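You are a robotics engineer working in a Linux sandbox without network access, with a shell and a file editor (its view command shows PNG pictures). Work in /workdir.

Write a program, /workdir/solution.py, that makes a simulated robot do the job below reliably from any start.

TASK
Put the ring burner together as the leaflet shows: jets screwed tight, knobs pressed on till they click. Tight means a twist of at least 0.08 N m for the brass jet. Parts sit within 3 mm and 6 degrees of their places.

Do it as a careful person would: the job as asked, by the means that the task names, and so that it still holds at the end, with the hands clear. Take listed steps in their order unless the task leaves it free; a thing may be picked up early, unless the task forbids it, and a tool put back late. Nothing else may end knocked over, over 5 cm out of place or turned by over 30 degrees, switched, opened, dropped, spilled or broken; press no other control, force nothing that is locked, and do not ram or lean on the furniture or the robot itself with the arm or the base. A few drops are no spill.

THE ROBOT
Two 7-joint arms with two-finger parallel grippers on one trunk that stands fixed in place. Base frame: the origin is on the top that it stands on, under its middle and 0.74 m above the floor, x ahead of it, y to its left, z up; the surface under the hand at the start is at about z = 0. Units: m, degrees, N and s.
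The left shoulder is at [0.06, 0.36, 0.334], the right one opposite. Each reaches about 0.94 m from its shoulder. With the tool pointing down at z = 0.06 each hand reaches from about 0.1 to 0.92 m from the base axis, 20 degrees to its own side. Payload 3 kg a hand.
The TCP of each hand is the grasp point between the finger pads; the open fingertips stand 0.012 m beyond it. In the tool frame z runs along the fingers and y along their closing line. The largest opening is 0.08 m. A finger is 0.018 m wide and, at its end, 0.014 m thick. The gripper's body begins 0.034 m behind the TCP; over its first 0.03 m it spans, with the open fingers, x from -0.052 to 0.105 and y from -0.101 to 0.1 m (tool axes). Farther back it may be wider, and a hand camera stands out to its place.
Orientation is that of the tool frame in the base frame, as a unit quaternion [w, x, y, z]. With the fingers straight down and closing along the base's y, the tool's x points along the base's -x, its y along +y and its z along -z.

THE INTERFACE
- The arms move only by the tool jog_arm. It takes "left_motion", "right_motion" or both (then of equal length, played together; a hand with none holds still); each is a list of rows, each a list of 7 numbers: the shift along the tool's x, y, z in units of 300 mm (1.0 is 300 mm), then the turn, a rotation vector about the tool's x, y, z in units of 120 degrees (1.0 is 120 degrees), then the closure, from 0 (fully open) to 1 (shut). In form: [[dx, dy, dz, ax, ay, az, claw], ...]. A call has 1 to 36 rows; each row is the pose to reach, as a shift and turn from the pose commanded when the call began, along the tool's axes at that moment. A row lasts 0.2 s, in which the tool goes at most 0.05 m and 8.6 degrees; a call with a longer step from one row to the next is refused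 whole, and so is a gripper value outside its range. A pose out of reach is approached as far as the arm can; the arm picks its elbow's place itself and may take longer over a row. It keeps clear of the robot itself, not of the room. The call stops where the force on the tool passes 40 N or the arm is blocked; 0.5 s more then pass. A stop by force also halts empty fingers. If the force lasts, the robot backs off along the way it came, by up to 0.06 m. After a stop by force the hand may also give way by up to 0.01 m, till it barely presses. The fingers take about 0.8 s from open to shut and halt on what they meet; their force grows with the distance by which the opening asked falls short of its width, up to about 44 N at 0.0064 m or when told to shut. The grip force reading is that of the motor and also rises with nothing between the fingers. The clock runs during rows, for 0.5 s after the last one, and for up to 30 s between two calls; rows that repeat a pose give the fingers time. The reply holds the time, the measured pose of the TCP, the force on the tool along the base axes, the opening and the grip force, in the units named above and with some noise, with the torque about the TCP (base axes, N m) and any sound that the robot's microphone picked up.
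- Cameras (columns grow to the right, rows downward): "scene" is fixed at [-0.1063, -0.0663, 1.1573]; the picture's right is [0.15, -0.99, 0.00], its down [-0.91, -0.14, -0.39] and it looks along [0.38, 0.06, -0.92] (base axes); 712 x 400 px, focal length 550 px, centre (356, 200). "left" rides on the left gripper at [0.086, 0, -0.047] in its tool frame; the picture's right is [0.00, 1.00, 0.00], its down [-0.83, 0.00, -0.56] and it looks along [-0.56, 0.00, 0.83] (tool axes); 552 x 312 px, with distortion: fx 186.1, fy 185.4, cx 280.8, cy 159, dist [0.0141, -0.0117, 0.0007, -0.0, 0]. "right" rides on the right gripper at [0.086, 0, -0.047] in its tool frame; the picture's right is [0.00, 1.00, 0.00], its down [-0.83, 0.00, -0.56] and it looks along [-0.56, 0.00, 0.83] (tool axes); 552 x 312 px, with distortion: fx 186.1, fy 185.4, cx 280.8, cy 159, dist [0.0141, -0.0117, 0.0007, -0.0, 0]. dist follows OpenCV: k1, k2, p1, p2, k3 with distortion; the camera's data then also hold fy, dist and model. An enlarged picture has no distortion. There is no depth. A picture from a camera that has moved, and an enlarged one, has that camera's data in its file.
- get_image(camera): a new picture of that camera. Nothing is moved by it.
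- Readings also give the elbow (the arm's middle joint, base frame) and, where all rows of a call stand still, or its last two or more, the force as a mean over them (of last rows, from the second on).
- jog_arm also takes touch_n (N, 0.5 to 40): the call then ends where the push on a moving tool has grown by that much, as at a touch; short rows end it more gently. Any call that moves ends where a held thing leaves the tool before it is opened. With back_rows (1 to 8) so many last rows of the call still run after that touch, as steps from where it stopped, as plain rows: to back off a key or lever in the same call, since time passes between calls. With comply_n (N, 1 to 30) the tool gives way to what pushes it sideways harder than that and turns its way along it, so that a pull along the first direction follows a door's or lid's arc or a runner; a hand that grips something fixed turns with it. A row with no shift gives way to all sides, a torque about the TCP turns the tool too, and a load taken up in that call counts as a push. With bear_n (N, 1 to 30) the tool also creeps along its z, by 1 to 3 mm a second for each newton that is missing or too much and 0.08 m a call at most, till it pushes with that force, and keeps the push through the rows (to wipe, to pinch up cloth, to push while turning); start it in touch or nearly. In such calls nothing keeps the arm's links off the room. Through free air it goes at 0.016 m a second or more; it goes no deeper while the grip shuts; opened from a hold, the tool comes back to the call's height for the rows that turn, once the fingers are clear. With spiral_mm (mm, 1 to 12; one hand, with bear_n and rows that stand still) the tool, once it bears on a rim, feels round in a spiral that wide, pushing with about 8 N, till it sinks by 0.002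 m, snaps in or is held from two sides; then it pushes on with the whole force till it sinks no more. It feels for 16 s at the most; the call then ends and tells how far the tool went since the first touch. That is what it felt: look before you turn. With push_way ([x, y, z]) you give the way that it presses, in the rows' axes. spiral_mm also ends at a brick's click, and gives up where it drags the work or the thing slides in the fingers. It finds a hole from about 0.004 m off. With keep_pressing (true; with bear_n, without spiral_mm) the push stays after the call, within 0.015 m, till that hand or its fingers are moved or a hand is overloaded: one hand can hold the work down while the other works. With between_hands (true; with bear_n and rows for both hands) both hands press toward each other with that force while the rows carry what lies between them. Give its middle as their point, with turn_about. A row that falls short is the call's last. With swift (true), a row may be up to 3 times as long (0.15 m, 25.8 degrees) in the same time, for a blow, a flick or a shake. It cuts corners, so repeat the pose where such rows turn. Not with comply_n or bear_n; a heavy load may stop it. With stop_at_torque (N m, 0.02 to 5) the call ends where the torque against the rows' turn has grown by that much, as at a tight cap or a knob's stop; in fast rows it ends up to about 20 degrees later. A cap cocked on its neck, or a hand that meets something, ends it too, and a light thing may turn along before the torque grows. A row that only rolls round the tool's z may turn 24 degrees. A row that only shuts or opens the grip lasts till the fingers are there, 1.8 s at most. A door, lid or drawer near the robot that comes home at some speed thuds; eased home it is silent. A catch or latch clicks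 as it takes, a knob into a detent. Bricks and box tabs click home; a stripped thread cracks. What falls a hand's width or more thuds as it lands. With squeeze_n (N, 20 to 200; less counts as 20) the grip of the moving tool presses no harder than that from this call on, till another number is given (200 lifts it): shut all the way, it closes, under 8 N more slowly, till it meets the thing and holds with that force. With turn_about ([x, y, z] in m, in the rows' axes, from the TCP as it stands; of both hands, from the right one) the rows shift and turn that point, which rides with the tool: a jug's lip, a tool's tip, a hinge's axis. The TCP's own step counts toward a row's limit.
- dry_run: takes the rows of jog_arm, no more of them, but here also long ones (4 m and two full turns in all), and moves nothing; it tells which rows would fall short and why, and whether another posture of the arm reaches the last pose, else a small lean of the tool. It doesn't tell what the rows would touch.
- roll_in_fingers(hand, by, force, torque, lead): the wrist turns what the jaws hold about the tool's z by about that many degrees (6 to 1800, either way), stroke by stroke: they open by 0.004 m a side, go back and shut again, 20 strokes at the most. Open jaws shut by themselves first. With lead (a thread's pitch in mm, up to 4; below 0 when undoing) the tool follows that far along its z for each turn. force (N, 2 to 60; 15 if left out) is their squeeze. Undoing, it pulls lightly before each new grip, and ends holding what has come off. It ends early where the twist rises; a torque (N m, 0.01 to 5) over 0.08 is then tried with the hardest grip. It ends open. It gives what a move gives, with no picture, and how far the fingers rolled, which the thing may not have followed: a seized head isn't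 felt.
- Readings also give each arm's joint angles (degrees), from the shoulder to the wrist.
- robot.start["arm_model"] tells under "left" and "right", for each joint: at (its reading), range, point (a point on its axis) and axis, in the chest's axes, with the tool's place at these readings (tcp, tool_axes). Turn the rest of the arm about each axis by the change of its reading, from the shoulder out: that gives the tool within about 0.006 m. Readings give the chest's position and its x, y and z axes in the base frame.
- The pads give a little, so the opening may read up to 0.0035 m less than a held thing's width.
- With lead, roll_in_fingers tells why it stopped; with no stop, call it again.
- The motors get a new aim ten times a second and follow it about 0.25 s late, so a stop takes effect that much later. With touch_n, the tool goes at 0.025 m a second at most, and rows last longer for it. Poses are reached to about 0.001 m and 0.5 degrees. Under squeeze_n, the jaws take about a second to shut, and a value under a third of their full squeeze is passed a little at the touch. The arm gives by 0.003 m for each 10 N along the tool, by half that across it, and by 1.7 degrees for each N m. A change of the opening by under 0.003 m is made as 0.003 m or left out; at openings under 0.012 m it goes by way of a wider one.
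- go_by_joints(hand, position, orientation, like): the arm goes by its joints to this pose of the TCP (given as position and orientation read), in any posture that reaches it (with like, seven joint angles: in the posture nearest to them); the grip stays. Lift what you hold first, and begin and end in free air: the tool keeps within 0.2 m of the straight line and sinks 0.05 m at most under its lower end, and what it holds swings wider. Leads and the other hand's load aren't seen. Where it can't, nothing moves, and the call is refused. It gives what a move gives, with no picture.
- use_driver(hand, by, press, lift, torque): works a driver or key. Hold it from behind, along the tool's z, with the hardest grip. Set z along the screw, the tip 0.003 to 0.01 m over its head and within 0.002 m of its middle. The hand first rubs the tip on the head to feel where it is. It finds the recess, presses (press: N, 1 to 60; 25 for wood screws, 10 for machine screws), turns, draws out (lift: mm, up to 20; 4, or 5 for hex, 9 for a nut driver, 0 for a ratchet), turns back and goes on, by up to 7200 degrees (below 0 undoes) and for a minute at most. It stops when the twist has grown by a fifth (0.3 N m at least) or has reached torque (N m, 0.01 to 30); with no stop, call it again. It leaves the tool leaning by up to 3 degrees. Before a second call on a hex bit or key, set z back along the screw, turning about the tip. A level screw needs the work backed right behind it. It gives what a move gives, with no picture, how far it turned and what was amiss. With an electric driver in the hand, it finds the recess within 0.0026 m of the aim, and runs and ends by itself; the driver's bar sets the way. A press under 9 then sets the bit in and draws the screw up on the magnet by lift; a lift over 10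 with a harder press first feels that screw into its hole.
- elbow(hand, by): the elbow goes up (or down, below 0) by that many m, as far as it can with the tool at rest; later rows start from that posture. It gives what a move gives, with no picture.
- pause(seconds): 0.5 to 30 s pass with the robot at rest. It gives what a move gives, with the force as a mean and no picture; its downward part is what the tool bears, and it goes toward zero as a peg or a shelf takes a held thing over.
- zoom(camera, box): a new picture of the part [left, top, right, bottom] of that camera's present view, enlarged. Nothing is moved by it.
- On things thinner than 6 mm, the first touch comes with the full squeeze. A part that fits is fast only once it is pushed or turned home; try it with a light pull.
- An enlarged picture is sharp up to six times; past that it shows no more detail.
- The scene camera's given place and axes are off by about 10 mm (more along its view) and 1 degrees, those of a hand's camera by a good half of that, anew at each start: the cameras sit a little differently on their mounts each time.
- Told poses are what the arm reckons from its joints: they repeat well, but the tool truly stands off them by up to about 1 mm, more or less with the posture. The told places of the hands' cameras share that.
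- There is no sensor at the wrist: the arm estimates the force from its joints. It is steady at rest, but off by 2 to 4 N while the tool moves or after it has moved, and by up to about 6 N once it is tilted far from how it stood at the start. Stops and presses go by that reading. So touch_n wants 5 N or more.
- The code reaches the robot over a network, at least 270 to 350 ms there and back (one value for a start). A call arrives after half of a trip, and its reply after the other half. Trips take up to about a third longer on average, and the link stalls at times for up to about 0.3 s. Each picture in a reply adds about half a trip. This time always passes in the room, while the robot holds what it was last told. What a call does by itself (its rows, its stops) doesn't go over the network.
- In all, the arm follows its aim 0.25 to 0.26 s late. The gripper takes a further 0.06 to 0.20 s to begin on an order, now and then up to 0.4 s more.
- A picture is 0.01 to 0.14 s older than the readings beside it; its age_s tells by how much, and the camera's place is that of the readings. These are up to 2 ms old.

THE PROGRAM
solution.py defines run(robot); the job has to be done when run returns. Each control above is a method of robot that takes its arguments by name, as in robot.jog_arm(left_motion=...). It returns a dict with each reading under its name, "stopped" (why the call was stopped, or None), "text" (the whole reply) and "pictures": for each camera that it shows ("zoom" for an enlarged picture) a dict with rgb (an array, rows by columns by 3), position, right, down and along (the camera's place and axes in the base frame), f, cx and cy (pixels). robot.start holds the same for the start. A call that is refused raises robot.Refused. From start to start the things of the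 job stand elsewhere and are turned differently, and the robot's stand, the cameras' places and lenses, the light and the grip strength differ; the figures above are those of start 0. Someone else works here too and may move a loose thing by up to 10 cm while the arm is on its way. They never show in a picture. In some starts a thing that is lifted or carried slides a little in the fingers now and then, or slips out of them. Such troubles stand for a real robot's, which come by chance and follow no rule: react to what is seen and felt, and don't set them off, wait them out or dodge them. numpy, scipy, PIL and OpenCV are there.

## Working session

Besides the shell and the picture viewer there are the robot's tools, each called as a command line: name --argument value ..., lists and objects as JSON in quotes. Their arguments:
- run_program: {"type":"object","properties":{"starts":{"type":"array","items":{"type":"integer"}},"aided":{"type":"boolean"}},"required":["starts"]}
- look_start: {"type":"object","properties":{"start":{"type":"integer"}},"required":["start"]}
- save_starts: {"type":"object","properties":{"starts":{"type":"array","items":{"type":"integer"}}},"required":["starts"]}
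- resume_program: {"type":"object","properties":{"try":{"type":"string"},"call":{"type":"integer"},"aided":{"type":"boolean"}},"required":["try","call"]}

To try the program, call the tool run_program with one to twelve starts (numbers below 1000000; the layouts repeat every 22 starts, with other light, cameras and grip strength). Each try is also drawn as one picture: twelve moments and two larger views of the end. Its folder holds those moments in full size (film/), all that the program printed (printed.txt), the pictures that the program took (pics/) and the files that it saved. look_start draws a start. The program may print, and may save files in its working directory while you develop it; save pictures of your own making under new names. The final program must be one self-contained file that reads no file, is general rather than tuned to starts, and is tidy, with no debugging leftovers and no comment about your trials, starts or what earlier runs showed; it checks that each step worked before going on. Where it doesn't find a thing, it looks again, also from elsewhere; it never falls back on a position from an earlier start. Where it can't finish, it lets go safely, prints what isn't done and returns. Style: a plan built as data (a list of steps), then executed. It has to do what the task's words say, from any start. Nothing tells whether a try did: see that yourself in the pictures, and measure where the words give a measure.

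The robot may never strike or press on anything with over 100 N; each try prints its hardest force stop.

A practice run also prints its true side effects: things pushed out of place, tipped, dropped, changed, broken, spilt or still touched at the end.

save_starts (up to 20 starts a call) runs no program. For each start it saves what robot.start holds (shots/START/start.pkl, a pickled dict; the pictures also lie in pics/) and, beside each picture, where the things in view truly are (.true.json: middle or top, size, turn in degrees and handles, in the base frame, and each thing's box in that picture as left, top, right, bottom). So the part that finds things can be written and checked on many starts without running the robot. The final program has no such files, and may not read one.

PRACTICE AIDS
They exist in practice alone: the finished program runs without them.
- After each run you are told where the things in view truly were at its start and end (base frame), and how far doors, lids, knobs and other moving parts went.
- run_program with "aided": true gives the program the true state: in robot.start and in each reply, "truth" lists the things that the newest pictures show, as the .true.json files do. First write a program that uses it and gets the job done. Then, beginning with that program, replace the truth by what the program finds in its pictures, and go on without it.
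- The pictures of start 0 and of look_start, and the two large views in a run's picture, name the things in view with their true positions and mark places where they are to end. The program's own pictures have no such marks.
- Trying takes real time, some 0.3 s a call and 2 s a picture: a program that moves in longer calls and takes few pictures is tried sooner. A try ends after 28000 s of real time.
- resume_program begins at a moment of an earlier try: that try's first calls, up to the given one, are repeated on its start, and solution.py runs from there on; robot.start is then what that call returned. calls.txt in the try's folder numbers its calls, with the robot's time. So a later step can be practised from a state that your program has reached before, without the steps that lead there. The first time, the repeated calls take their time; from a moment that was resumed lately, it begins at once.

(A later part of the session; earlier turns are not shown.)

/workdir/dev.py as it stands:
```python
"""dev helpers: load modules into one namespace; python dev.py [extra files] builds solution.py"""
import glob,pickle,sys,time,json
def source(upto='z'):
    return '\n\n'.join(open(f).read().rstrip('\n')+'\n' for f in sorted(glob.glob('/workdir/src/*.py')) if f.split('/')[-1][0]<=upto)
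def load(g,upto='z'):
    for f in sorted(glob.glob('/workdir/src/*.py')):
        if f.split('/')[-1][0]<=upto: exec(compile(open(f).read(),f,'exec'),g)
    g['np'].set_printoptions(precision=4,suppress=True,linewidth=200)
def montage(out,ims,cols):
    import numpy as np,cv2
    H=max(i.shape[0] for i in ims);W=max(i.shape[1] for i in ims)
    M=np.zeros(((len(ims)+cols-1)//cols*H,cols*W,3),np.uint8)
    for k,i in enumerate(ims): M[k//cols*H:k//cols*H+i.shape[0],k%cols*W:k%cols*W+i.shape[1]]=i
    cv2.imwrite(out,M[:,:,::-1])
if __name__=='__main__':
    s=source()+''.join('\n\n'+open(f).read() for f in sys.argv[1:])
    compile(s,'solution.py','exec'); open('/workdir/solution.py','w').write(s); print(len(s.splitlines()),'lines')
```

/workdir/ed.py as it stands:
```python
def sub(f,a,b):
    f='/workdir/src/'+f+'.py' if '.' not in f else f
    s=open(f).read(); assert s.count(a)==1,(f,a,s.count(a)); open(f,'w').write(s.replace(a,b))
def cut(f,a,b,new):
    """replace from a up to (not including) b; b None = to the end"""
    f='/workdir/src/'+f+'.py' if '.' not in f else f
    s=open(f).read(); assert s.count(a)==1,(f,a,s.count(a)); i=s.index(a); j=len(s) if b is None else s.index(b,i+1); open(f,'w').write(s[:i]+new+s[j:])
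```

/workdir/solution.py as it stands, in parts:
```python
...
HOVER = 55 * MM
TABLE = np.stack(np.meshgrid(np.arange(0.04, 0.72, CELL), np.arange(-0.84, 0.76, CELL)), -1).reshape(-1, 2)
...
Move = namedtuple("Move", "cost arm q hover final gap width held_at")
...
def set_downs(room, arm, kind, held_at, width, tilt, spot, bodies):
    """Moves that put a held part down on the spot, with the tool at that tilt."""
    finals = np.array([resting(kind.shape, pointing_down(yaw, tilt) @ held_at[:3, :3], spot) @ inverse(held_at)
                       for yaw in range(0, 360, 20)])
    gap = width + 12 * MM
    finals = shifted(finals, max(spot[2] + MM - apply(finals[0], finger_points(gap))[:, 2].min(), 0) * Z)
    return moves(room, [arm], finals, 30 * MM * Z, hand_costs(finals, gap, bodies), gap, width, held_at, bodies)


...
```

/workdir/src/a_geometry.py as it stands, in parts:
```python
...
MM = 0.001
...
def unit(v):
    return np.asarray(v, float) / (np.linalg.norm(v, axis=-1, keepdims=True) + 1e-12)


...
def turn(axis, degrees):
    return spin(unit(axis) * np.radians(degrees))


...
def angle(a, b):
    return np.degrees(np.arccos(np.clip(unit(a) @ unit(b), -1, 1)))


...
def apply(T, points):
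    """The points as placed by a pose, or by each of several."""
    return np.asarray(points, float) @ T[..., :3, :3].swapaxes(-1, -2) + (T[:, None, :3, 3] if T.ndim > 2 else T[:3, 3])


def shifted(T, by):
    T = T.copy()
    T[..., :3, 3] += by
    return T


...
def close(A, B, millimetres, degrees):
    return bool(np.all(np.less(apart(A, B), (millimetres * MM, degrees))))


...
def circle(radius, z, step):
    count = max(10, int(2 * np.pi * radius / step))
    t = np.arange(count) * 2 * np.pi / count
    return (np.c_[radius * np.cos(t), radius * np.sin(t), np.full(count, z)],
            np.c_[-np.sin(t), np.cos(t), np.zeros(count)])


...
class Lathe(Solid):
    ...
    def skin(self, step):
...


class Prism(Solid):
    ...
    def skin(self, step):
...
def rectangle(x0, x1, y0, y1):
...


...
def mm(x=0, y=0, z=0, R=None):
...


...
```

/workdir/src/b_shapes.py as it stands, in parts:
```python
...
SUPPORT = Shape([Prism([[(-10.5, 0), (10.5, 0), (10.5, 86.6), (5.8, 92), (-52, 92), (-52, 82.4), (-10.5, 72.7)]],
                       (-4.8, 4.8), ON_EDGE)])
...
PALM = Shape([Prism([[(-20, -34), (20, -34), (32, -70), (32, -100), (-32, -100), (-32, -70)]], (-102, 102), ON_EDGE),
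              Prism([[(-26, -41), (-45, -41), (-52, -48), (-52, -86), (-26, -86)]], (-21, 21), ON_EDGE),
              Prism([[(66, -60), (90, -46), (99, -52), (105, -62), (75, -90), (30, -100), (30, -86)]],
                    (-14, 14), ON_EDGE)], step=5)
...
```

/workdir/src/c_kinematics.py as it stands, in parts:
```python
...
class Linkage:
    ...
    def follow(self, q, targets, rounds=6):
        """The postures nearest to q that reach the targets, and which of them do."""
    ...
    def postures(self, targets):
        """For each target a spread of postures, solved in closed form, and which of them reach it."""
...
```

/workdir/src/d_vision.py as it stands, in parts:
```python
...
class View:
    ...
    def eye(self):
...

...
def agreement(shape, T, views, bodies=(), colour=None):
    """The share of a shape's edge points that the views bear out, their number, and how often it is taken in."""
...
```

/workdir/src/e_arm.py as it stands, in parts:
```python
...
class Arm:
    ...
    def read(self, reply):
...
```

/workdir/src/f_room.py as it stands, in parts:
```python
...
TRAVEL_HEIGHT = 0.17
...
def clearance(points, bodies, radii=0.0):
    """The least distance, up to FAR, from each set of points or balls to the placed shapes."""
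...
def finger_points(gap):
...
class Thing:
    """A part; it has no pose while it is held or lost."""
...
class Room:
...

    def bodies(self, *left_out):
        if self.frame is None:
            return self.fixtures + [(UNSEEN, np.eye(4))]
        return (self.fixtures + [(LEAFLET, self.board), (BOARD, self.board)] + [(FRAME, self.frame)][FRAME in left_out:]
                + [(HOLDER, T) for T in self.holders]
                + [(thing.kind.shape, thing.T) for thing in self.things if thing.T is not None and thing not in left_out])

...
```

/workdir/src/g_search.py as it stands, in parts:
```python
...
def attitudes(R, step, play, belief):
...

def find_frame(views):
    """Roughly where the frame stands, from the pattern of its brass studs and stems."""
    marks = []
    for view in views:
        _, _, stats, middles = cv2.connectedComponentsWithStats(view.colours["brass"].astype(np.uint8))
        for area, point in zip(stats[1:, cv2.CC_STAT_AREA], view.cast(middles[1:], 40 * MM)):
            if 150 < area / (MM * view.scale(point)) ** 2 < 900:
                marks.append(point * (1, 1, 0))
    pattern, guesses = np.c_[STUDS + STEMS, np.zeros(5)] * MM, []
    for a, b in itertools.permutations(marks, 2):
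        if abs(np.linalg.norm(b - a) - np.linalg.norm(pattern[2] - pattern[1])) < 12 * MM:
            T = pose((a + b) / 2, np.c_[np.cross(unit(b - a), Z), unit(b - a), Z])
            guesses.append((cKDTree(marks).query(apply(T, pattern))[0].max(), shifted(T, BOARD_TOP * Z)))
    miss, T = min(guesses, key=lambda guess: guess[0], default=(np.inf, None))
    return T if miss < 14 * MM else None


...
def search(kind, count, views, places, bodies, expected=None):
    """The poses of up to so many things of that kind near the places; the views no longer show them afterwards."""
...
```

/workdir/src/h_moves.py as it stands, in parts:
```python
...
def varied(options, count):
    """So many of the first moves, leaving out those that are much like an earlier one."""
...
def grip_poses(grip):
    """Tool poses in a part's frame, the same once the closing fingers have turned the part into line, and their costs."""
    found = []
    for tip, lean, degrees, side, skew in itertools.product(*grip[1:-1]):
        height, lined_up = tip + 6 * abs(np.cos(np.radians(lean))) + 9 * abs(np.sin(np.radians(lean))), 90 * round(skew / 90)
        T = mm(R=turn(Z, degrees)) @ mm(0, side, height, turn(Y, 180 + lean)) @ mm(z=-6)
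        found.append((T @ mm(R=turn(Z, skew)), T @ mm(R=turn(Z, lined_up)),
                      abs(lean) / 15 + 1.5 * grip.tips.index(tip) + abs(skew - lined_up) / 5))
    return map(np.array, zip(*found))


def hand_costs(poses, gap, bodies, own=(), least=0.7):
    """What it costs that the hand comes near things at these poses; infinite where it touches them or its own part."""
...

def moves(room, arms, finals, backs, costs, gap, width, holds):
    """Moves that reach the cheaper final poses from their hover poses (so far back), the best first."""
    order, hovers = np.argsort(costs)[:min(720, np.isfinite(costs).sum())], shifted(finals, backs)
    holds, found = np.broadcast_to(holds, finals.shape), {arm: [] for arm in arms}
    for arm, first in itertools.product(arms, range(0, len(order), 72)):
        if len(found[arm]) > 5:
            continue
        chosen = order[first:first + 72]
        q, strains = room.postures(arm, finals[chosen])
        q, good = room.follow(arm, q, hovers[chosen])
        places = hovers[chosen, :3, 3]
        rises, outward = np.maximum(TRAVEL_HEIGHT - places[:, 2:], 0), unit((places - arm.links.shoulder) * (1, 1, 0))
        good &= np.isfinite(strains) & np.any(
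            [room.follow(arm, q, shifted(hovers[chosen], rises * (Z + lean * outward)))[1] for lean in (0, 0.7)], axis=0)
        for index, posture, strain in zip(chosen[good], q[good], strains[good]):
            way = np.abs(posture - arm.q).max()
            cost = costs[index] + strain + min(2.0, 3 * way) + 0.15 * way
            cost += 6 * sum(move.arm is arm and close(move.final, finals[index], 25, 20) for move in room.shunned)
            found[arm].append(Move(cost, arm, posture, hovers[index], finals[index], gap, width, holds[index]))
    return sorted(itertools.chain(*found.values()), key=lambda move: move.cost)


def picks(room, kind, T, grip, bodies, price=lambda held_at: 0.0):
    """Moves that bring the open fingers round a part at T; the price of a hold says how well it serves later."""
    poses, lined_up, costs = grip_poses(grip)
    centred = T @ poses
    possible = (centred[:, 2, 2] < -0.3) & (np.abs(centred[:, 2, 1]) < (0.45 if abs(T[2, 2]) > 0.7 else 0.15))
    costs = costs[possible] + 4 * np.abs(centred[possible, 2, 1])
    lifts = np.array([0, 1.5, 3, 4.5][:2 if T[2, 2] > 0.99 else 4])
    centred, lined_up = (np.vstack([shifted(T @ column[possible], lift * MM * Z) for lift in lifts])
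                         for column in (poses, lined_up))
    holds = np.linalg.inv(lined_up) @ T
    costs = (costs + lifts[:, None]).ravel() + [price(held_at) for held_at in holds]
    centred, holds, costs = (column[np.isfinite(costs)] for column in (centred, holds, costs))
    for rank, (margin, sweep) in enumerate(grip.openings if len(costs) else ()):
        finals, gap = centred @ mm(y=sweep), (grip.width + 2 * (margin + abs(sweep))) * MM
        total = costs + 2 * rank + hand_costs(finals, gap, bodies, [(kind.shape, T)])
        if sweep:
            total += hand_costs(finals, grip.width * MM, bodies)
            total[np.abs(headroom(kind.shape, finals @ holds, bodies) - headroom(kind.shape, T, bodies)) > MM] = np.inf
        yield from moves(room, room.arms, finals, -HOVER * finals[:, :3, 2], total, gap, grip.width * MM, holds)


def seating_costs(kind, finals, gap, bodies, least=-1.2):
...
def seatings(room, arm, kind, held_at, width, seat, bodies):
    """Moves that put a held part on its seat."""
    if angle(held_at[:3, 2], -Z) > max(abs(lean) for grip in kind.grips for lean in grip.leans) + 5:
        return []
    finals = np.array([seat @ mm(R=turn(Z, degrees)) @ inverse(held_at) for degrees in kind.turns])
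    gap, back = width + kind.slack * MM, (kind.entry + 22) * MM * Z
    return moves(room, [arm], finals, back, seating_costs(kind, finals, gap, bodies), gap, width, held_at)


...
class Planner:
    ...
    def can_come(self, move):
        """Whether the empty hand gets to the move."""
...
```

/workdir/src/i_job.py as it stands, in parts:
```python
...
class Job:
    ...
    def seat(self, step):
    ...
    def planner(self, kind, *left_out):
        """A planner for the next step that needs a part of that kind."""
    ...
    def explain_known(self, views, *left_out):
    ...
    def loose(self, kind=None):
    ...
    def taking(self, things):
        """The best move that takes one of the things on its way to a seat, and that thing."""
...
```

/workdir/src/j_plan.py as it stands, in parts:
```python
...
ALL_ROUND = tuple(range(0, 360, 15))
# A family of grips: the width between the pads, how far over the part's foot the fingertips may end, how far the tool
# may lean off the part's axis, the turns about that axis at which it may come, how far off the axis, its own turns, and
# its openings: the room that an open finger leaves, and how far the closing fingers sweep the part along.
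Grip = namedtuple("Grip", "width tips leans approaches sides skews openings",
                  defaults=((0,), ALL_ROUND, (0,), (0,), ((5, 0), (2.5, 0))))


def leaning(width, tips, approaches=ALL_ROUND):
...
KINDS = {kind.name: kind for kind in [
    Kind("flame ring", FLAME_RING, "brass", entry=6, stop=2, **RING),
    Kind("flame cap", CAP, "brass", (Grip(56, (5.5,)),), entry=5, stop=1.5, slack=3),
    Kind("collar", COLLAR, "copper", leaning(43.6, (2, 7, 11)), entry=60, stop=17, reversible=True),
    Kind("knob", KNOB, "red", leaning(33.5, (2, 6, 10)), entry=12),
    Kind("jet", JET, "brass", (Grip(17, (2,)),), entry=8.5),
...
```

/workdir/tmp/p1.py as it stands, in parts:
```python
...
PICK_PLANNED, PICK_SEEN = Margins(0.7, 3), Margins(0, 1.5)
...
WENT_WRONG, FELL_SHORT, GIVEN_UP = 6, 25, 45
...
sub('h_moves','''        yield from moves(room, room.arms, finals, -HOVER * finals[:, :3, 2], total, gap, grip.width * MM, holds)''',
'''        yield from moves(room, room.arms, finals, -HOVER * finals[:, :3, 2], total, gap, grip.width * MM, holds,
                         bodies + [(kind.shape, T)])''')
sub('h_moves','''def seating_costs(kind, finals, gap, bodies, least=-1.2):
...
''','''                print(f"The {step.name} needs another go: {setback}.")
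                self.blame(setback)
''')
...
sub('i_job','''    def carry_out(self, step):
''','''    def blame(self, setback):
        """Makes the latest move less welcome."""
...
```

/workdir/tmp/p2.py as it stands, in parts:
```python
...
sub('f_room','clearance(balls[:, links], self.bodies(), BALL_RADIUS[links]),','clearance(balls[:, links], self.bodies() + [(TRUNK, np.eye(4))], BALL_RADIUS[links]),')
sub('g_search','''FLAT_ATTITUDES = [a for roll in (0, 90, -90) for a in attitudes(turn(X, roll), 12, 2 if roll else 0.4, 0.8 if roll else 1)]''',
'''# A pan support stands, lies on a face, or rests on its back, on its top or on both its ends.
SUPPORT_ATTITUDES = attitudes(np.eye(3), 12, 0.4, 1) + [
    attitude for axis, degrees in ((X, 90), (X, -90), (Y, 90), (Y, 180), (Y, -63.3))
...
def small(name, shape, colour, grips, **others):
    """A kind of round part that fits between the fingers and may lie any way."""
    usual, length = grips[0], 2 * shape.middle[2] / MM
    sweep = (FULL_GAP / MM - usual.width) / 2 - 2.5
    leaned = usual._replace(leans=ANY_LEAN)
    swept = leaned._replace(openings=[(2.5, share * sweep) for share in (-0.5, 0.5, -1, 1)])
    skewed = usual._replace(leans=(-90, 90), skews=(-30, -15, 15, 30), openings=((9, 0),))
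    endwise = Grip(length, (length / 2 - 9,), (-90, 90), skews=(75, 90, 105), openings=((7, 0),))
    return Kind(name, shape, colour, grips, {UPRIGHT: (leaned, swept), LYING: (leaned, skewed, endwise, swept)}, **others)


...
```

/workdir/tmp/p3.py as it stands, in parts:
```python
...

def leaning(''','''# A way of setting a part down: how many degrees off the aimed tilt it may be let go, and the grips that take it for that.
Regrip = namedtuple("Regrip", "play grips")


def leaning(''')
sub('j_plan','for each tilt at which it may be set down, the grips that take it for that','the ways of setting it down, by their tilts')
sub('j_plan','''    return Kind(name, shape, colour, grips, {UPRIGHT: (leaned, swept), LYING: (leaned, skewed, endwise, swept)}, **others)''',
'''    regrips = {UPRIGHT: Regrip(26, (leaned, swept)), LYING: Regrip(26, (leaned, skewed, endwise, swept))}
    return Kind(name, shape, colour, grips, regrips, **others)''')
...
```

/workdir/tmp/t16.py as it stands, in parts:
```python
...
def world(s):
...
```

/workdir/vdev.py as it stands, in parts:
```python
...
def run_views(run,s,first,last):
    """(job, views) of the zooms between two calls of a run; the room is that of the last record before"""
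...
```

View /workdir/tmp/v.png

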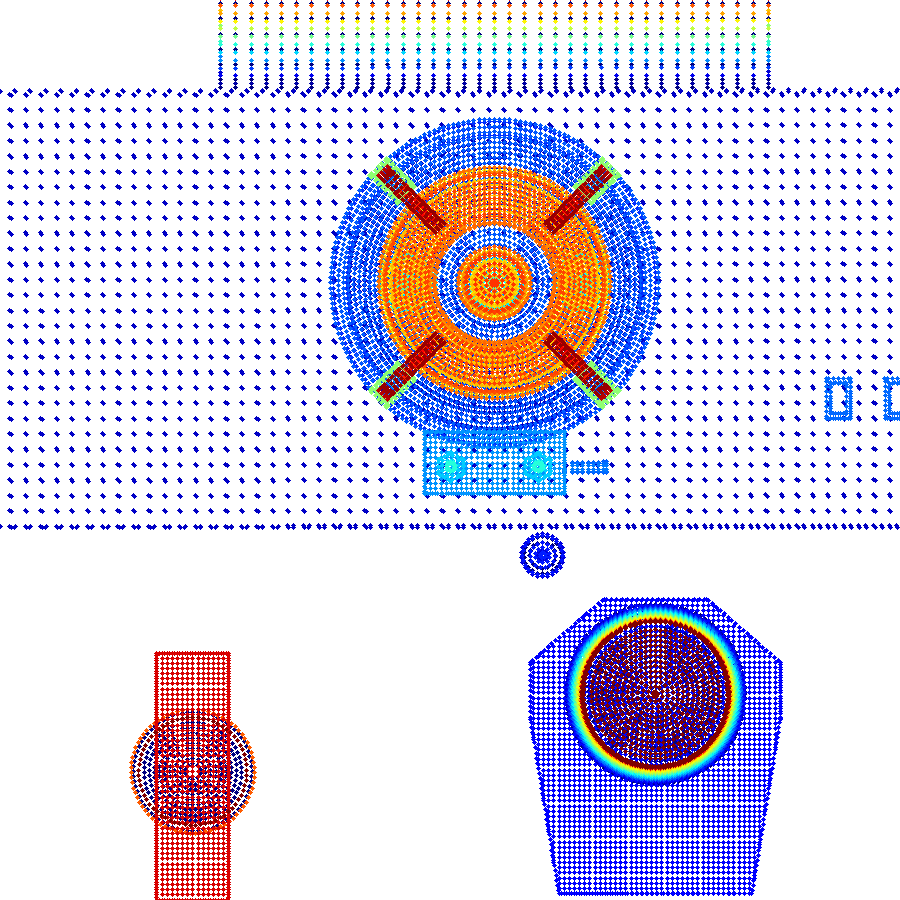

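```bash
cd /workdir && cat > tmp/t32.py <<'EOF'
__name__='x'; exec(open('/workdir/tmp/t16.py').read())
import matplotlib; matplotlib.use('Agg')
EOF
cat > tmp/t32.py <<'EOF'
exec(open('/workdir/vdev.py').read())
im=np.full((700,1300,3),255,np.uint8); col={'knob':(255,0,0),'jet':(200,160,0),'tube':(90,90,90),'collar':(220,110,30),'cup':(0,0,255),'flame cap':(0,170,0),'flame ring':(0,200,200),'burner ring':(200,0,200),'pan support':(0,0,0)}
for s in range(22):
    F=pickle.load(open(f'data/mount{s}left.pkl','rb'))[1]; f=pickle.load(open(f'data/found{s}.pkl','rb'))
    print(s,f'fy {F[1,3]:.3f} knobs',[(T[:3,3]*1000).round().astype(int).tolist() for T in f['knob']],'tubes',[(T[:2,3]*1000).round().astype(int).tolist() for T in f['tube']])
    for k,Ts in f.items():
        for T in Ts:
            p=apply(T,KINDS[k].shape.middle); cv2.circle(im,(int(650-(p[1]-F[1,3])*1000),int(700-p[0]*1000)),4,col[k],-1)
for x0,x1,y in[(190,530,440)]: cv2.rectangle(im,(650-y,700-x1),(650+y,700-x0),(0,0,0))
cv2.circle(im,(650,320),127,(0,0,0))
cv2.imwrite('tmp/v.png',im[:,:,::-1])
EOF
python tmp/t32.py
```

```text
0 fy -0.035 knobs [[134, 20, 0], [146, -159, 0]] tubes [[143, 118], [175, 266], [142, -47]]
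1 fy -0.135 knobs [[152, -124, -1], [183, -320, 8]] tubes [[234, 167], [219, 40], [154, 209]]
2 fy -0.234 knobs [[177, -489, 6], [182, -584, 7]] tubes [[165, -77], [213, 0], [153, 111]]
3 fy -0.135 knobs [[209, -419, 10], [158, -88, 1]] tubes [[301, 154], [129, 9], [142, 235]]
4 fy -0.235 knobs [[158, -492, 0], [242, -439, 10]] tubes [[148, -230], [229, -21], [151, 169]]
5 fy -0.134 knobs [[266, -311, 9], [138, -199, 0]] tubes [[299, 182], [210, 246], [171, -77]]
6 fy -0.035 knobs [[172, -100, 0], [176, -206, 6]] tubes [[283, 268], [201, 289], [177, 172]]
7 fy -0.134 knobs [[149, -226, 0], [185, -475, 8]] tubes [[298, 34], [299, 261], [135, 167]]
8 fy -0.134 knobs [[129, -241, 0], [181, -410, 7]] tubes [[325, 252], [243, 196], [160, 136]]
9 fy -0.035 knobs [[146, -232, 0], [201, -270, 10]] tubes [[263, 374], [261, 189], [169, 193]]
10 fy -0.234 knobs [[153, -455, 0], [213, -449, 10]] tubes [[254, 99], [133, -74], [197, 28]]
11 fy -0.235 knobs [[173, -457, 0], [168, -272, 0]] tubes [[297, 108], [214, 149], [230, 44]]
12 fy -0.134 knobs [[270, -327, 10], [166, -240, 1]] tubes [[318, 55], [296, 261], [191, 281]]
13 fy -0.134 knobs [[135, -196, 0], [187, -520, 8]] tubes [[318, 158], [299, 260], [147, 258]]
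14 fy -0.234 knobs [[196, -535, 10], [175, -286, 5]] tubes [[232, 60], [155, 79], [162, -25]]
15 fy -0.235 knobs [[163, -460, 0], [140, -217, 0]] tubes [[218, 71], [229, 216], [127, -43]]
16 fy -0.135 knobs [[162, -272, 0], [214, -332, 10]] tubes [[301, 129], [130, 199], [167, 287]]
17 fy -0.036 knobs [[299, -202, 10], [148, 68, 0]] tubes [[298, 359], [298, 203], [265, 282]]
18 fy -0.235 knobs [[157, -444, 0], [178, -577, 6]] tubes [[306, -22], [300, 46], [169, -62]]
19 fy 0.066 knobs [[197, -309, 10], [170, -118, 0]] tubes [[164, 515], [148, 266], [145, 439]]
20 fy -0.036 knobs [[142, -36, 0], [183, -183, 6]] tubes [[286, 373], [297, 282], [214, 143]]
21 fy -0.084 knobs [[157, -185, 0], [178, -390, 9]] tubes [[297, 233], [129, 179], [163, 54]]
```

View /workdir/tmp/v.png

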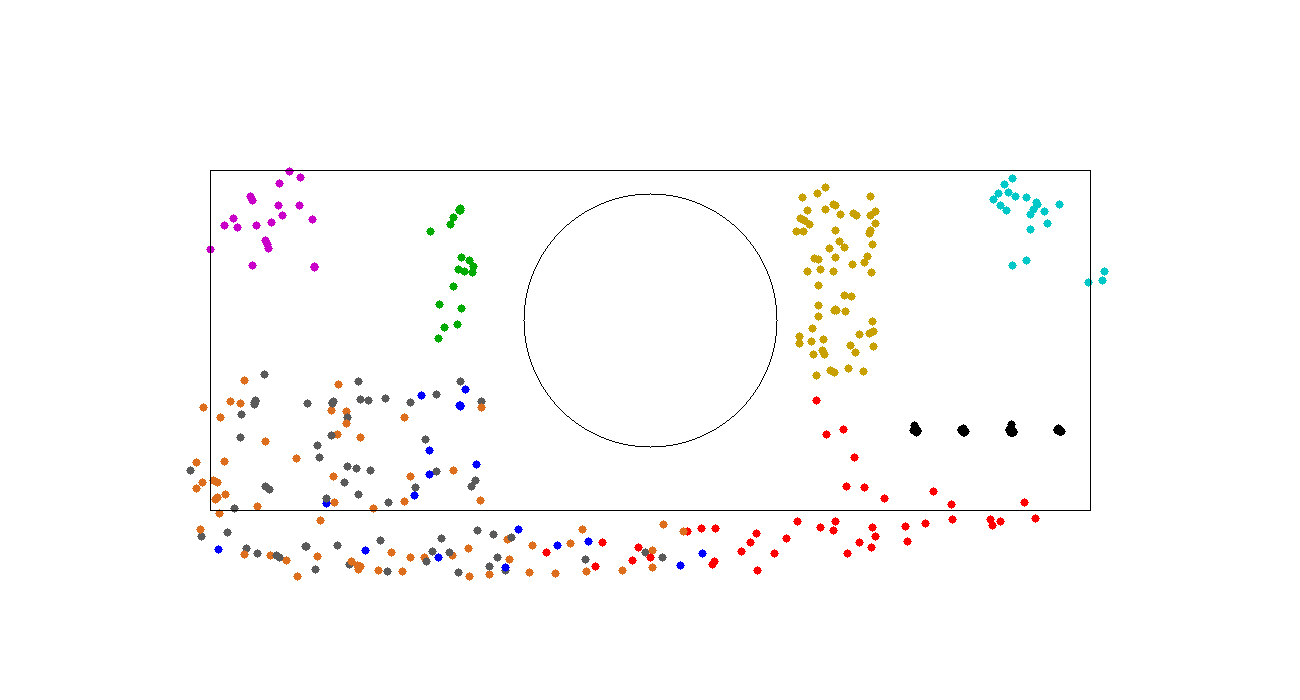

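```bash
cd /workdir && cat > tmp/p4.py <<'EOF'
import sys; sys.path.insert(0,'/workdir')
from ed import *
cut('h_moves','def moves(room, arms','def picks(','''def hover_poses(finals, backs, gap, bodies, margins):
    """For each final pose the first of the poses so far back from which the hand gets there, and which have one."""
    palm, fingers = PALM.skin(10 * MM), finger_points(gap)
    needed = np.repeat((margins.palm, margins.fingers), (len(palm), len(fingers))) * MM - 0.5 * MM
    hovers, found = finals.copy(), np.zeros(len(finals), bool)
    for back in backs:
        free = ~found
        for share in 1, 0.65, 0.3:
            hands = apply(shifted(finals, share * back)[free], np.vstack([palm, fingers]))
            free[free] = clearance(hands, bodies, needed) > 0
        hovers[free], found = shifted(finals, back)[free], found | free
    return hovers, found


def moves(room, arms, finals, ways_in, costs, gap, width, holds):
    """Moves to the cheaper final poses from the hover poses that ways_in gives for them, the best first."""
    order = np.argsort(costs)[:min(720, np.isfinite(costs).sum())]
    holds, found = np.broadcast_to(holds, finals.shape), {arm: [] for arm in arms}
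    for first in range(0, len(order), 72):
        wanting = [arm for arm in arms if len(found[arm]) < 6]
        if not wanting:
            break
        hovers, free = ways_in(finals[order[first:first + 72]])
        hovers, chosen = hovers[free], order[first:first + 72][free]
        for arm in wanting if free.any() else ():
            q, strains = room.postures(arm, finals[chosen])
            q, good = room.follow(arm, q, hovers)
            places = hovers[:, :3, 3]
            rises, outward = np.maximum(TRAVEL_HEIGHT - places[:, 2:], 0), unit((places - arm.links.shoulder) * (1, 1, 0))
            good &= np.isfinite(strains) & np.any(
                [room.follow(arm, q, shifted(hovers, rises * (Z + lean * outward)))[1] for lean in (0, 0.7)], axis=0)
            for index, hover, posture, strain in zip(chosen[good], hovers[good], q[good], strains[good]):
                way, blame = np.abs(posture - arm.q).max(), room.blame(arm, finals[index])
                cost = costs[index] + strain + min(2.0, 3 * way) + 0.15 * way + blame
                if blame < GIVEN_UP:
                    found[arm].append(Move(cost, arm, posture, hover, finals[index], gap, width, holds[index]))
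    return sorted(itertools.chain(*found.values()), key=lambda move: move.cost)


def from_above(height, gap, bodies, margins):
    return lambda finals: hover_poses(finals, [height * MM * Z], gap, bodies, margins)


''')
sub('h_moves','''        yield from moves(room, room.arms, finals, -HOVER * finals[:, :3, 2], total, gap, grip.width * MM, holds,
                         bodies + [(kind.shape, T)])''','''
        def ways_in(finals):
            backs = -finals[:, :3, 2], Z, unit(Z * 2 + finals[:, :3, 2] * (1, 1, 0))
            return hover_poses(finals, [HOVER * back for back in backs], gap, bodies + [(kind.shape, T)], PICK_PLANNED)

        yield from moves(room, room.arms, finals, ways_in, total, gap, grip.width * MM, holds)''')
sub('h_moves','''    gap, back = width + kind.slack * MM, (kind.entry + 22) * MM * Z
    return moves(room, [arm], finals, back, seating_costs(kind, finals, gap, bodies, margins), gap, width, held_at, bodies)''',
'''    gap = width + kind.slack * MM
    return moves(room, [arm], finals, from_above(kind.entry + 22, gap, bodies, margins),
                 seating_costs(kind, finals, gap, bodies, margins), gap, width, held_at)''')
sub('h_moves','''    return moves(room, [arm], finals, 30 * MM * Z, hand_costs(finals, gap, bodies), gap, width, held_at, bodies)''',
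'''    return moves(room, [arm], finals, from_above(30, gap, bodies, PICK_PLANNED), hand_costs(finals, gap, bodies),
                 gap, width, held_at)''')
sub('f_room','''    def bodies(self, *left_out):''','''    def blame(self, arm, final):
        """How much speaks against a move of the arm to that pose, from like ones that went wrong."""
        return sum(weight for move, weight in self.shunned if move.arm is arm and close(move.final, final, 25, 20))

    def bodies(self, *left_out):''')
sub('i_job','def blame(self, setback):','def shun(self, setback):')
s=open('/workdir/src/i_job.py').read().replace('self.blame(setback)','self.shun(setback)'); open('/workdir/src/i_job.py','w').write(s)
EOF
python tmp/p4.py; cat > tmp/t33.py <<'EOF'
__name__='x'; exec(open('/workdir/tmp/t16.py').read())
s=int(sys.argv[1]); kind=KINDS[sys.argv[2]]; xs=eval(sys.argv[3]); ys=eval(sys.argv[4]); job,room=world(s)
for step in job.plan.values():
    if step.kind is kind and 'bare' not in sys.argv: break
    if step.kind is kind: continue
    th=(job.loose(step.kind) or [Thing(step.kind,None)])[0]; th.T=job.seat(step); th.fitted=True
    if 'bare' in sys.argv: room.things=[t for t in room.things if t is not th]
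    else: job.done[step.name]=th
room.things=[t for t in room.things if t.fitted or t.kind.shape is SUPPORT]; th=Thing(kind,None); room.things.append(th)
print('frame',room.frame[1,3].round(3),'y',' '.join(f'{y:6d}' for y in ys))
for x in xs:
    out=[]
    for y in ys:
        th.T=None
        if min(np.hypot(x-60,abs(y)-360),np.hypot(x,y)-10)<115 or clearance(apply(mm(x,y,1),kind.shape.skin()),room.bodies())<0: out.append('.'); continue
        th.T=mm(x,y,0); m,_=job.taking([th]); out.append(f'{m.arm.name[0]}{m.cost:.0f}' if m else 'XXX')
    print(f'x {x}         ',' '.join(f'{o:>6}' for o in out),flush=True)
EOF
export OMP_NUM_THREADS=1 OPENBLAS_NUM_THREADS=1; (timeout 560 python tmp/t33.py 11 knob "(130,150,170)" "range(-490,-150,25)" > tmp/o1 2>&1 &  timeout 560 python tmp/t33.py 1 knob "(130,150,170)" "range(-490,-30,35)" > tmp/o2 2>&1; wait); cat tmp/o1 tmp/o2
```

```text
frame -0.235 y   -490   -465   -440   -415   -390   -365   -340   -315   -290   -265   -240   -215   -190   -165
x 130             r18    r21      .      .      .      .      .      .      .    l28    l17    l16    l11    l11
x 150             r18    r20    r30      .      .      .      .      .      .    XXX    l16    l10    l10    l10
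x 170             r19    r19    r21    r25      .      .      .    XXX    XXX    l20    l11     l9     l9    l10
frame -0.135 y   -490   -455   -420   -385   -350   -315   -280   -245   -210   -175   -140   -105    -70    -35
x 130             r18    r22      .      .      .      .      .    l17    l10     l9     l9    l10    l11    l15
x 150             r18    r22      .      .      .      .    r35    l11     l7     l8    l10    l11     l8    l10
x 170             r19    r21    r24      .      .    XXX    l18    l11     l9     l7     l8     l8     l8    l13
```

```bash
cd /workdir && export OMP_NUM_THREADS=1 OPENBLAS_NUM_THREADS=1; (timeout 560 python tmp/t33.py 11 knob "(150,160,170)" "range(-330,-250,15)" bare > tmp/o1 2>&1 &  timeout 560 python tmp/t33.py 11 knob "(150,160,170)" "range(-330,-250,15)" > tmp/o2 2>&1; wait); cat tmp/o1 tmp/o2; (timeout 560 python tmp/t33.py 1 knob "(150,160,170)" "range(-330,-250,15)" bare > tmp/o1 2>&1 &  timeout 560 python tmp/t33.py 1 knob "(150,160,170)" "range(-330,-250,15)" > tmp/o2 2>&1; wait); cat tmp/o1 tmp/o2
```

```text
frame -0.235 y   -330   -315   -300   -285   -270   -255
x 150               .      .      .    XXX    XXX    l21
x 160               .      .    XXX    XXX    l26    l17
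x 170               .    XXX    XXX    l25    l14    l12
frame -0.235 y   -330   -315   -300   -285   -270   -255
x 150               .      .      .    XXX    XXX    l21
x 160               .      .    XXX    XXX    l26    l22
x 170               .    XXX    XXX    XXX    l21    l18
frame -0.135 y   -330   -315   -300   -285   -270   -255
x 150               .      .      .    XXX    r24    l19
x 160               .      .    XXX    l26    l14    l10
x 170               .    XXX    l16    l15    l14    l13
frame -0.135 y   -330   -315   -300   -285   -270   -255
x 150               .      .      .    XXX    r24    l19
x 160               .      .    XXX    l22    l18    l11
x 170               .    XXX    l21    l19    l15    l14
```

```bash
cd /workdir && cat > tmp/t34.py <<'EOF'
__name__='x'; exec(open('/workdir/tmp/t16.py').read())
s=int(sys.argv[1]); kind=KINDS['knob']; job,room=world(s)
for step in job.plan.values():
    if step.kind is kind: break
    th=(job.loose(step.kind) or [Thing(step.kind,None)])[0]; th.T=job.seat(step); th.fitted=True; job.done[step.name]=th
room.things=[t for t in room.things if t.fitted]; P=job.planner(kind)
for x,y in eval(sys.argv[2]):
    T=mm(x,y,0); out=[]
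    for name,g in dict(high=Grip(33.5,(14,),range(-60,61,5),openings=((2.5,0),(2.5,-9),(2.5,9),(2.5,-18),(2.5,18))),
                       off=Grip(33.5,(13,7),range(-60,61,5),asides=((-7,0),(7,0)),openings=((2.5,0),(2.5,-9),(2.5,9),(2.5,-18),(2.5,18)))).items():
        poses,_,c=grip_poses(g); n=0
        for margin,sweep in g.openings:
            n+=np.isfinite(hand_costs(T@poses@mm(y=sweep),(g.width+2*(margin+abs(sweep)))*MM,P.bodies,[(kind.shape,T)])).sum()
        t=time.time(); m=next((m for m in varied(picks(room,kind,T,g,P.bodies),6) if P.can_come(m)),None)
        out.append(f'{name}: hand {n} '+(f'{m.arm.name[0]}{m.cost:.0f} t{angle(m.final[:3,2],-Z):.0f} gap{m.gap*1000:.0f}' if m else 'XXX')+f' {time.time()-t:.0f}s')
    print(s,(x,y),round(np.hypot(x-60,abs(y)-360)),out,flush=True)
EOF
export OMP_NUM_THREADS=1 OPENBLAS_NUM_THREADS=1; (timeout 560 python tmp/t34.py 11 "[(150,-285),(150,-270),(160,-300),(160,-285),(170,-315),(170,-300),(170,-285),(178,-340),(180,-360)]" > tmp/o1 2>&1 &  timeout 560 python tmp/t34.py 1 "[(150,-285),(160,-300),(170,-315),(178,-340),(180,-360),(180,-380)]" > tmp/o2 2>&1; wait); cat tmp/o1 tmp/o2
```

```text
11 (150, -285) 117 ['high: hand 0 XXX 2s', 'off: hand 0 XXX 8s']
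11 (150, -270) 127 ['high: hand 0 XXX 3s', 'off: hand 0 l9 t30 gap38 1s']
11 (160, -300) 117 ['high: hand 0 XXX 2s', 'off: hand 0 XXX 9s']
11 (160, -285) 125 ['high: hand 0 XXX 3s', 'off: hand 0 l14 t25 gap56 4s']
11 (170, -315) 119 ['high: hand 0 XXX 3s', 'off: hand 0 XXX 10s']
11 (170, -300) 125 ['high: hand 0 XXX 3s', 'off: hand 2 XXX 12s']
11 (170, -285) 133 ['high: hand 1 l17 t20 gap74 3s', 'off: hand 15 l7 t15 gap38 1s']
11 (178, -340) 120 ['high: hand 0 XXX 3s', 'off: hand 0 XXX 11s']
11 (180, -360) 120 ['high: hand 2 l24 t35 gap74 4s', 'off: hand 5 l23 t30 gap74 12s']
1 (150, -285) 117 ['high: hand 4 l16 t35 gap56 1s', 'off: hand 22 l10 t35 gap38 1s']
1 (160, -300) 117 ['high: hand 11 l9 t35 gap38 0s', 'off: hand 29 l8 t30 gap38 1s']
1 (170, -315) 119 ['high: hand 22 l8 t35 gap38 1s', 'off: hand 47 l7 t30 gap38 1s']
1 (178, -340) 120 ['high: hand 25 l8 t35 gap38 1s', 'off: hand 55 l7 t30 gap38 1s']
1 (180, -360) 120 ['high: hand 20 l9 t35 gap38 1s', 'off: hand 38 l8 t30 gap38 1s']
1 (180, -380) 122 ['high: hand 15 r11 t55 gap38 0s', 'off: hand 29 l10 t30 gap38 1s']
```

```bash
cd /workdir && python - <<'EOF'
from ed import *
sub('j_plan','''    skewed = usual''','''    shallow = Grip(usual.width, (max(usual.tips) + 3, max(usual.tips) - 3), range(-40, 41, 5), asides=((-7, 0), (7, 0)),
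                   openings=[(2.5, share * sweep) for share in (0, -0.5, 0.5)])
    skewed = usual''')
sub('j_plan','Regrip(26, (leaned, swept))','Regrip(26, (leaned, shallow, swept))')
EOF
export OMP_NUM_THREADS=1 OPENBLAS_NUM_THREADS=1
(python tmp/t16.py 7 8 9 10 0 1 2 3 4 5 6 > tmp/o1 2>&1 & python tmp/t16.py 18 19 20 21 11 12 13 14 15 16 17 > tmp/o2 2>&1; wait; echo done > tmp/o3) > /dev/null 2>&1 &
sleep 570; cat tmp/o1 tmp/o2 | wc -l
```

```text
14
```

```bash
cd /workdir && for i in $(seq 56); do pgrep -f t16.py >/dev/null || break; sleep 10; done; cat tmp/o1 tmp/o2 | sed 's/ R[23]//g' | sed 's/|[a-z ]* [lr][0-9]\b\(\/t15\)\?\(|[a-z ]* [lr][0-9]\b\(\/t15\)\?\)*|/|/g; s/|support [lr]1[0-5]\(\/t[0-9]*\)\?//g' | cut -c1-400
```

```text
== 7 69s jet r25/t51 down0 r5|jet r30/t46 SWEEP down0 r5|jet r115/t12 down90 r24/t20 down0 r5|collar r10/t15|collar r14/t9|knob l11/t15|knob r21/t38 down0 l5
== 8 81s jet r24/t20 down0 l4|jet l23/t21 down0 l4 RVIA|jet l26/t22 down0 l3|collar r10|knob l17/t20|knob r28/t52 down0 l5
== 9 59s jet r25/t36 down0 r5|jet r26/t35 SWEEP down0 l3|jet r28/t14 down0 l4|tube r117/t41 down90 r21/t15 down0 r4|collar l24/t49 down0 r5|knob l8/t15
== 10 74s jet r23/t20 down0 l3|jet r24/t29 down0 r6|jet r113/t12 down90 r26/t15 down0 l3|knob r18/t40 down0 l10|knob r21/t45 down0 l5
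== 0 74s jet l3|jet l110 down90 r26/t25 down0 l3|jet r114/t18 down90 r24/t35 down0 r4|tube l21/t50 down0 r3|collar r12/t15|collar l21/t41 down0 r5|knob r16/t30
== 1 52s jet r4|jet r20/t55 down0 r5|jet r25/t19 down0 r3|collar r13/t30|knob l10/t15|knob l24/t30 down0 l7 RVIA
== 2 94s jet r6|jet r25/t38 down0 r5|jet r27/t36 RVIA down0 l4|collar r6/t18|collar l11/t9|knob r18/t18 down0 l10|knob r20/t38 down0 l5
== 3 77s jet r23/t31 down0 l5|jet r27/t52 SWEEP down0 l4|jet l112/t16 down90 r24/t15 down0 r5|tube r10/t30|knob l18/t30
== 4 98s jet r21/t30 down0 l3|jet r112/t15 down90 r27/t15 SWEEP down0 r5|jet r114/t15 down90 r26/t15 down0 l3|knob r17/t30 down0 l10|knob r18/t35 down0 l5
== 5 56s jet r23/t50 SWEEP down0 l4|jet r25/t13 down0 l5|jet r25/t37 down0 l4|tube l112/t30 down90 r16/t60|knob l7
== 6 71s jet r4|jet r24/t36 down0 l3|jet l108 down90 r27/t15 down0 l4|tube r117 down90 l17/t50 down0 r3|collar r15/t30|knob l10/t10
== 18 75s jet r24/t36 down0 r5|jet r26/t30 down0 r6|jet r27/t25 down0 l4|collar l16/t15|knob r18/t16 down0 l9|knob r23/t50 down0 l5
== 19 59s jet r23/t21 down0 l3|jet r24/t28 down0 l6|jet l26/t31 down0 r3|tube r12/t30|tube l14/t30|tube l18/t60 down0 r6|collar l10/t15|collar r13/t30|knob l11/t15
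Traceback (most recent call last):
  File "/workdir/tmp/t16.py", line 27, in <module>
    o=job.in_the_way(things); txt+=f' BLOCKED at {things[0].T[:3,3].round(3)} t{angle(things[0].T[:3,2],Z):.0f} by {o and o.kind.name}'
                                                  ~~~~~~^^^
IndexError: list index out of range
```

```bash
cd /workdir && python - <<'EOF'
from ed import *
cut('j_plan','# A family of grips','# A way of setting','''# A family of grips: the width between the pads, how far over the part's foot the fingertips may end, how far the tool
# may lean off the part's axis, the turns about that axis at which it may come, how far off the axis, its own turns,
# its openings (the room that an open finger leaves, and how far the closing fingers sweep the part along), and how
# far the part may be tilted.
Grip = namedtuple("Grip", "width tips leans approaches asides skews openings steepest",
                  defaults=((0,), ALL_ROUND, ((0, 0),), (0,), ((5, 0), (2.5, 0)), 180))
''')
sub('j_plan','for share in (0, -0.5, 0.5)])','for share in (0, -0.5, 0.5)], steepest=25)')
sub('h_moves','itertools.product(*grip[1:-1])','itertools.product(*grip[1:6])')
sub('h_moves','''    costs = costs[possible] + 4''','''    possible &= angle(T[:3, 2], Z) <= grip.steepest
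    costs = costs[possible] + 4''')
import pickle
for s in range(22):
    f=pickle.load(open(f'data/found{s}.pkl','rb')); n=sum(map(len,f.values()))
    if n!=19: print(s,{k:len(v) for k,v in f.items()})
EOF
cat tmp/t10.py; ls -la data/found20.pkl data/found19.pkl
```

```text
20 {'flame ring': 1, 'flame cap': 1, 'collar': 3, 'knob': 2, 'jet': 2, 'burner ring': 1, 'tube': 3, 'cup': 1, 'pan support': 4}
exec(open('/workdir/vdev.py').read())
NAMES={'mixing tube':'tube','copper air collar':'collar','burner ring':'burner ring','centre burner cup':'cup','brass flame ring':'flame ring','brass flame cap':'flame cap','pan support':'pan support','brass jet':'jet'}
for s in map(int,sys.argv[1:]):
    r,arms,V,tr,Fs=calibrated(s,['survey']); job=Job(r,build_plan()); room=job.room; room.arms=list(arms.values()); room.board=room.frame=blend(*Fs.values(),[.5])[0]
    t=time.time(); job.sweep=lambda arm,eyes:[v for v in V if v.arm is arm] if eyes in SURVEYS[0] else []
    SURVEYS[1:]=[]; job.take_stock(); res={}; out=[]
    for th in room.things:
        kind=th.kind; T=th.T; res.setdefault(kind.name,[]).append(T)
        tt=[x for x in tr if NAMES.get(x['name'])==kind.name]; m=apply(T,kind.shape.middle); b=min(tt,key=lambda x:np.linalg.norm(m-x['centre']),default=None); a=angle(T[:3,2],Z)
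        if kind.name=='pan support' and (abs(T[0,3]-.291)>.004 or a>3): out.append(f'SUPPORT {T[:3,3].round(3)} t{a:.0f}')
        if b and np.linalg.norm(m-b['centre'])<0.03:
            if np.linalg.norm(m-b['centre'])>0.004 or abs(a-b['tilt'])>7: out.append(f"{kind.name} {np.linalg.norm(m-b['centre'])*1000:.1f}mm t{a:.0f}/{b['tilt']}")
        elif kind.name not in('jet','knob') or a>100 or (kind.name=='jet' and 3<a<80): out.append(f"{kind.name} ?{m.round(3)} t{a:.0f}")
    print(s,len(room.things),f'{time.time()-t:.0f}s',' | '.join(out),flush=True)
    pickle.dump(res,open(f'data/found{s}.pkl','wb'))
-rw-r--r-- 1 agent agent 3282 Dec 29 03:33 data/found19.pkl
-rw-r--r-- 1 agent agent 3122 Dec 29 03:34 data/found20.pkl
```

```bash
cd /workdir && export OMP_NUM_THREADS=1 OPENBLAS_NUM_THREADS=1; (python tmp/t10.py 20 0 1 2 3 4 5 6 7 8 9 > tmp/o1 2>&1 & python tmp/t10.py 10 11 12 13 14 15 16 17 18 19 21 > tmp/o2 2>&1; wait) > /dev/null 2>&1 &
for i in $(seq 57); do sleep 10; pgrep -f t10.py >/dev/null || break; done; cat tmp/o1 tmp/o2
```

```text
20 18 61s 
0 19 58s collar 2.2mm t0/25
1 19 57s 
2 19 57s SUPPORT [ 0.29  -0.644  0.102] t178 | pan support 2.4mm t178/0
3 19 53s SUPPORT [ 0.295 -0.401  0.01 ] t1 | pan support 4.6mm t1/0
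4 19 52s 
5 19 56s cup 4.0mm t20/12
6 19 55s 
7 19 61s 
10 19 64s 
11 19 54s 
12 19 54s 
13 19 52s 
14 19 52s 
15 19 54s 
16 19 53s collar 8.1mm t19/0
17 19 53s 
18 19 59s 
19 19 62s jet ?[ 0.389 -0.13   0.018] t101
```

```bash
cd /workdir && export OMP_NUM_THREADS=1 OPENBLAS_NUM_THREADS=1; python - <<'EOF'
from ed import *
cut('g_search','SUPPORT_ATTITUDES = ','\n\ndef find_frame','''SUPPORT_ATTITUDES = (*attitudes(np.eye(3), 12, 0.4, 1), *attitudes(turn(X, 90), 12, 4, 0.8),
                     *attitudes(turn(X, -90), 12, 4, 0.8), *attitudes(turn(Y, 90), 12, 2, 0.7),
                     *attitudes(turn(Y, 180), 12, 2, 0.55), *attitudes(turn(Y, -63.3), 12, 2, 0.7))
''')
EOF
cat > tmp/t26.py <<'EOF'
exec(open('/workdir/vdev.py').read())
for a,b in (565,599),(600,633),(634,667):
    job,V=run_views('018',23,a,b); room=job.room; t=time.time()
    room.things=[t for t in room.things if t.kind.shape is not SUPPORT or t.fitted]
    job.explain_known(V)
    for T in search(KINDS['pan support'],3,V,TABLE,room.bodies()): print(a,apply(T,(0,0,.046)),T[:3,2],T[:3,0],agreement(SUPPORT,T,V,room.bodies(),'black'))
    print(time.time()-t)
EOF
python tmp/t26.py & sleep 100; cat tmp/o1 tmp/o2 | tail -n 30 | grep "^8\|^9\|^21"; python tmp/t10.py 2; wait
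```

```text
565 [ 0.2899 -0.4486  0.056 ] [0.0014 0.007  1.    ] [ 1.      0.0036 -0.0014] (np.float64(0.022553611012626637), np.float64(132.35808313505947), np.float64(1.1412974683544304))
565 [ 0.2901 -0.4968  0.0559] [0.0009 0.0032 1.    ] [ 1.     -0.0097 -0.0009] (np.float64(0.018020156667596467), np.float64(111.43105907745375), np.float64(1.171086160216595))
25.217825889587402
600 [ 0.2898 -0.4963  0.0552] [ 0.0069 -0.0009  1.    ] [ 1.      0.0035 -0.0069] (np.float64(0.033615311011373154), np.float64(241.06294746795493), np.float64(2.7945221445221446))
600 [ 0.3486 -0.4009  0.0383] [-0.454   0.7701  0.4481] [ 0.2258 -0.3871  0.894 ] (np.float64(0.013492645156499585), np.float64(511.8841624693299), np.float64(4.227865961199294))
600 [ 0.2897 -0.4481  0.0557] [ 0.0102 -0.0043  0.9999] [ 0.9999  0.0062 -0.0101] (np.float64(0.030077577954322927), np.float64(135.26425605097486), np.float64(1.916030534351145))
20.887040615081787
634 [ 0.3473 -0.4004  0.0373] [-0.4533  0.7648  0.4578] [ 0.2269 -0.3977  0.889 ] (np.float64(0.0056712427918803225), np.float64(381.37361909657835), np.float64(3.950617283950617))
634 [ 0.2902 -0.4495  0.0547] [0.0012 0.0034 1.    ] [ 1.     -0.0015 -0.0012] (np.float64(0.033981532038310426), np.float64(237.71488984716015), np.float64(2.2407407407407405))
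634 [ 0.2908 -0.4975  0.0555] [-0.0047  0.0012  1.    ] [ 1.     -0.0006  0.0047] (np.float64(0.036568751773920924), np.float64(177.14241875395038), np.float64(1.7530864197530862))
21.83415675163269
8 19 61s 
9 19 62s SUPPORT [ 0.296 -0.397  0.01 ] t1 | pan support 5.1mm t1/0
21 19 61s 
2 19 63s 
```

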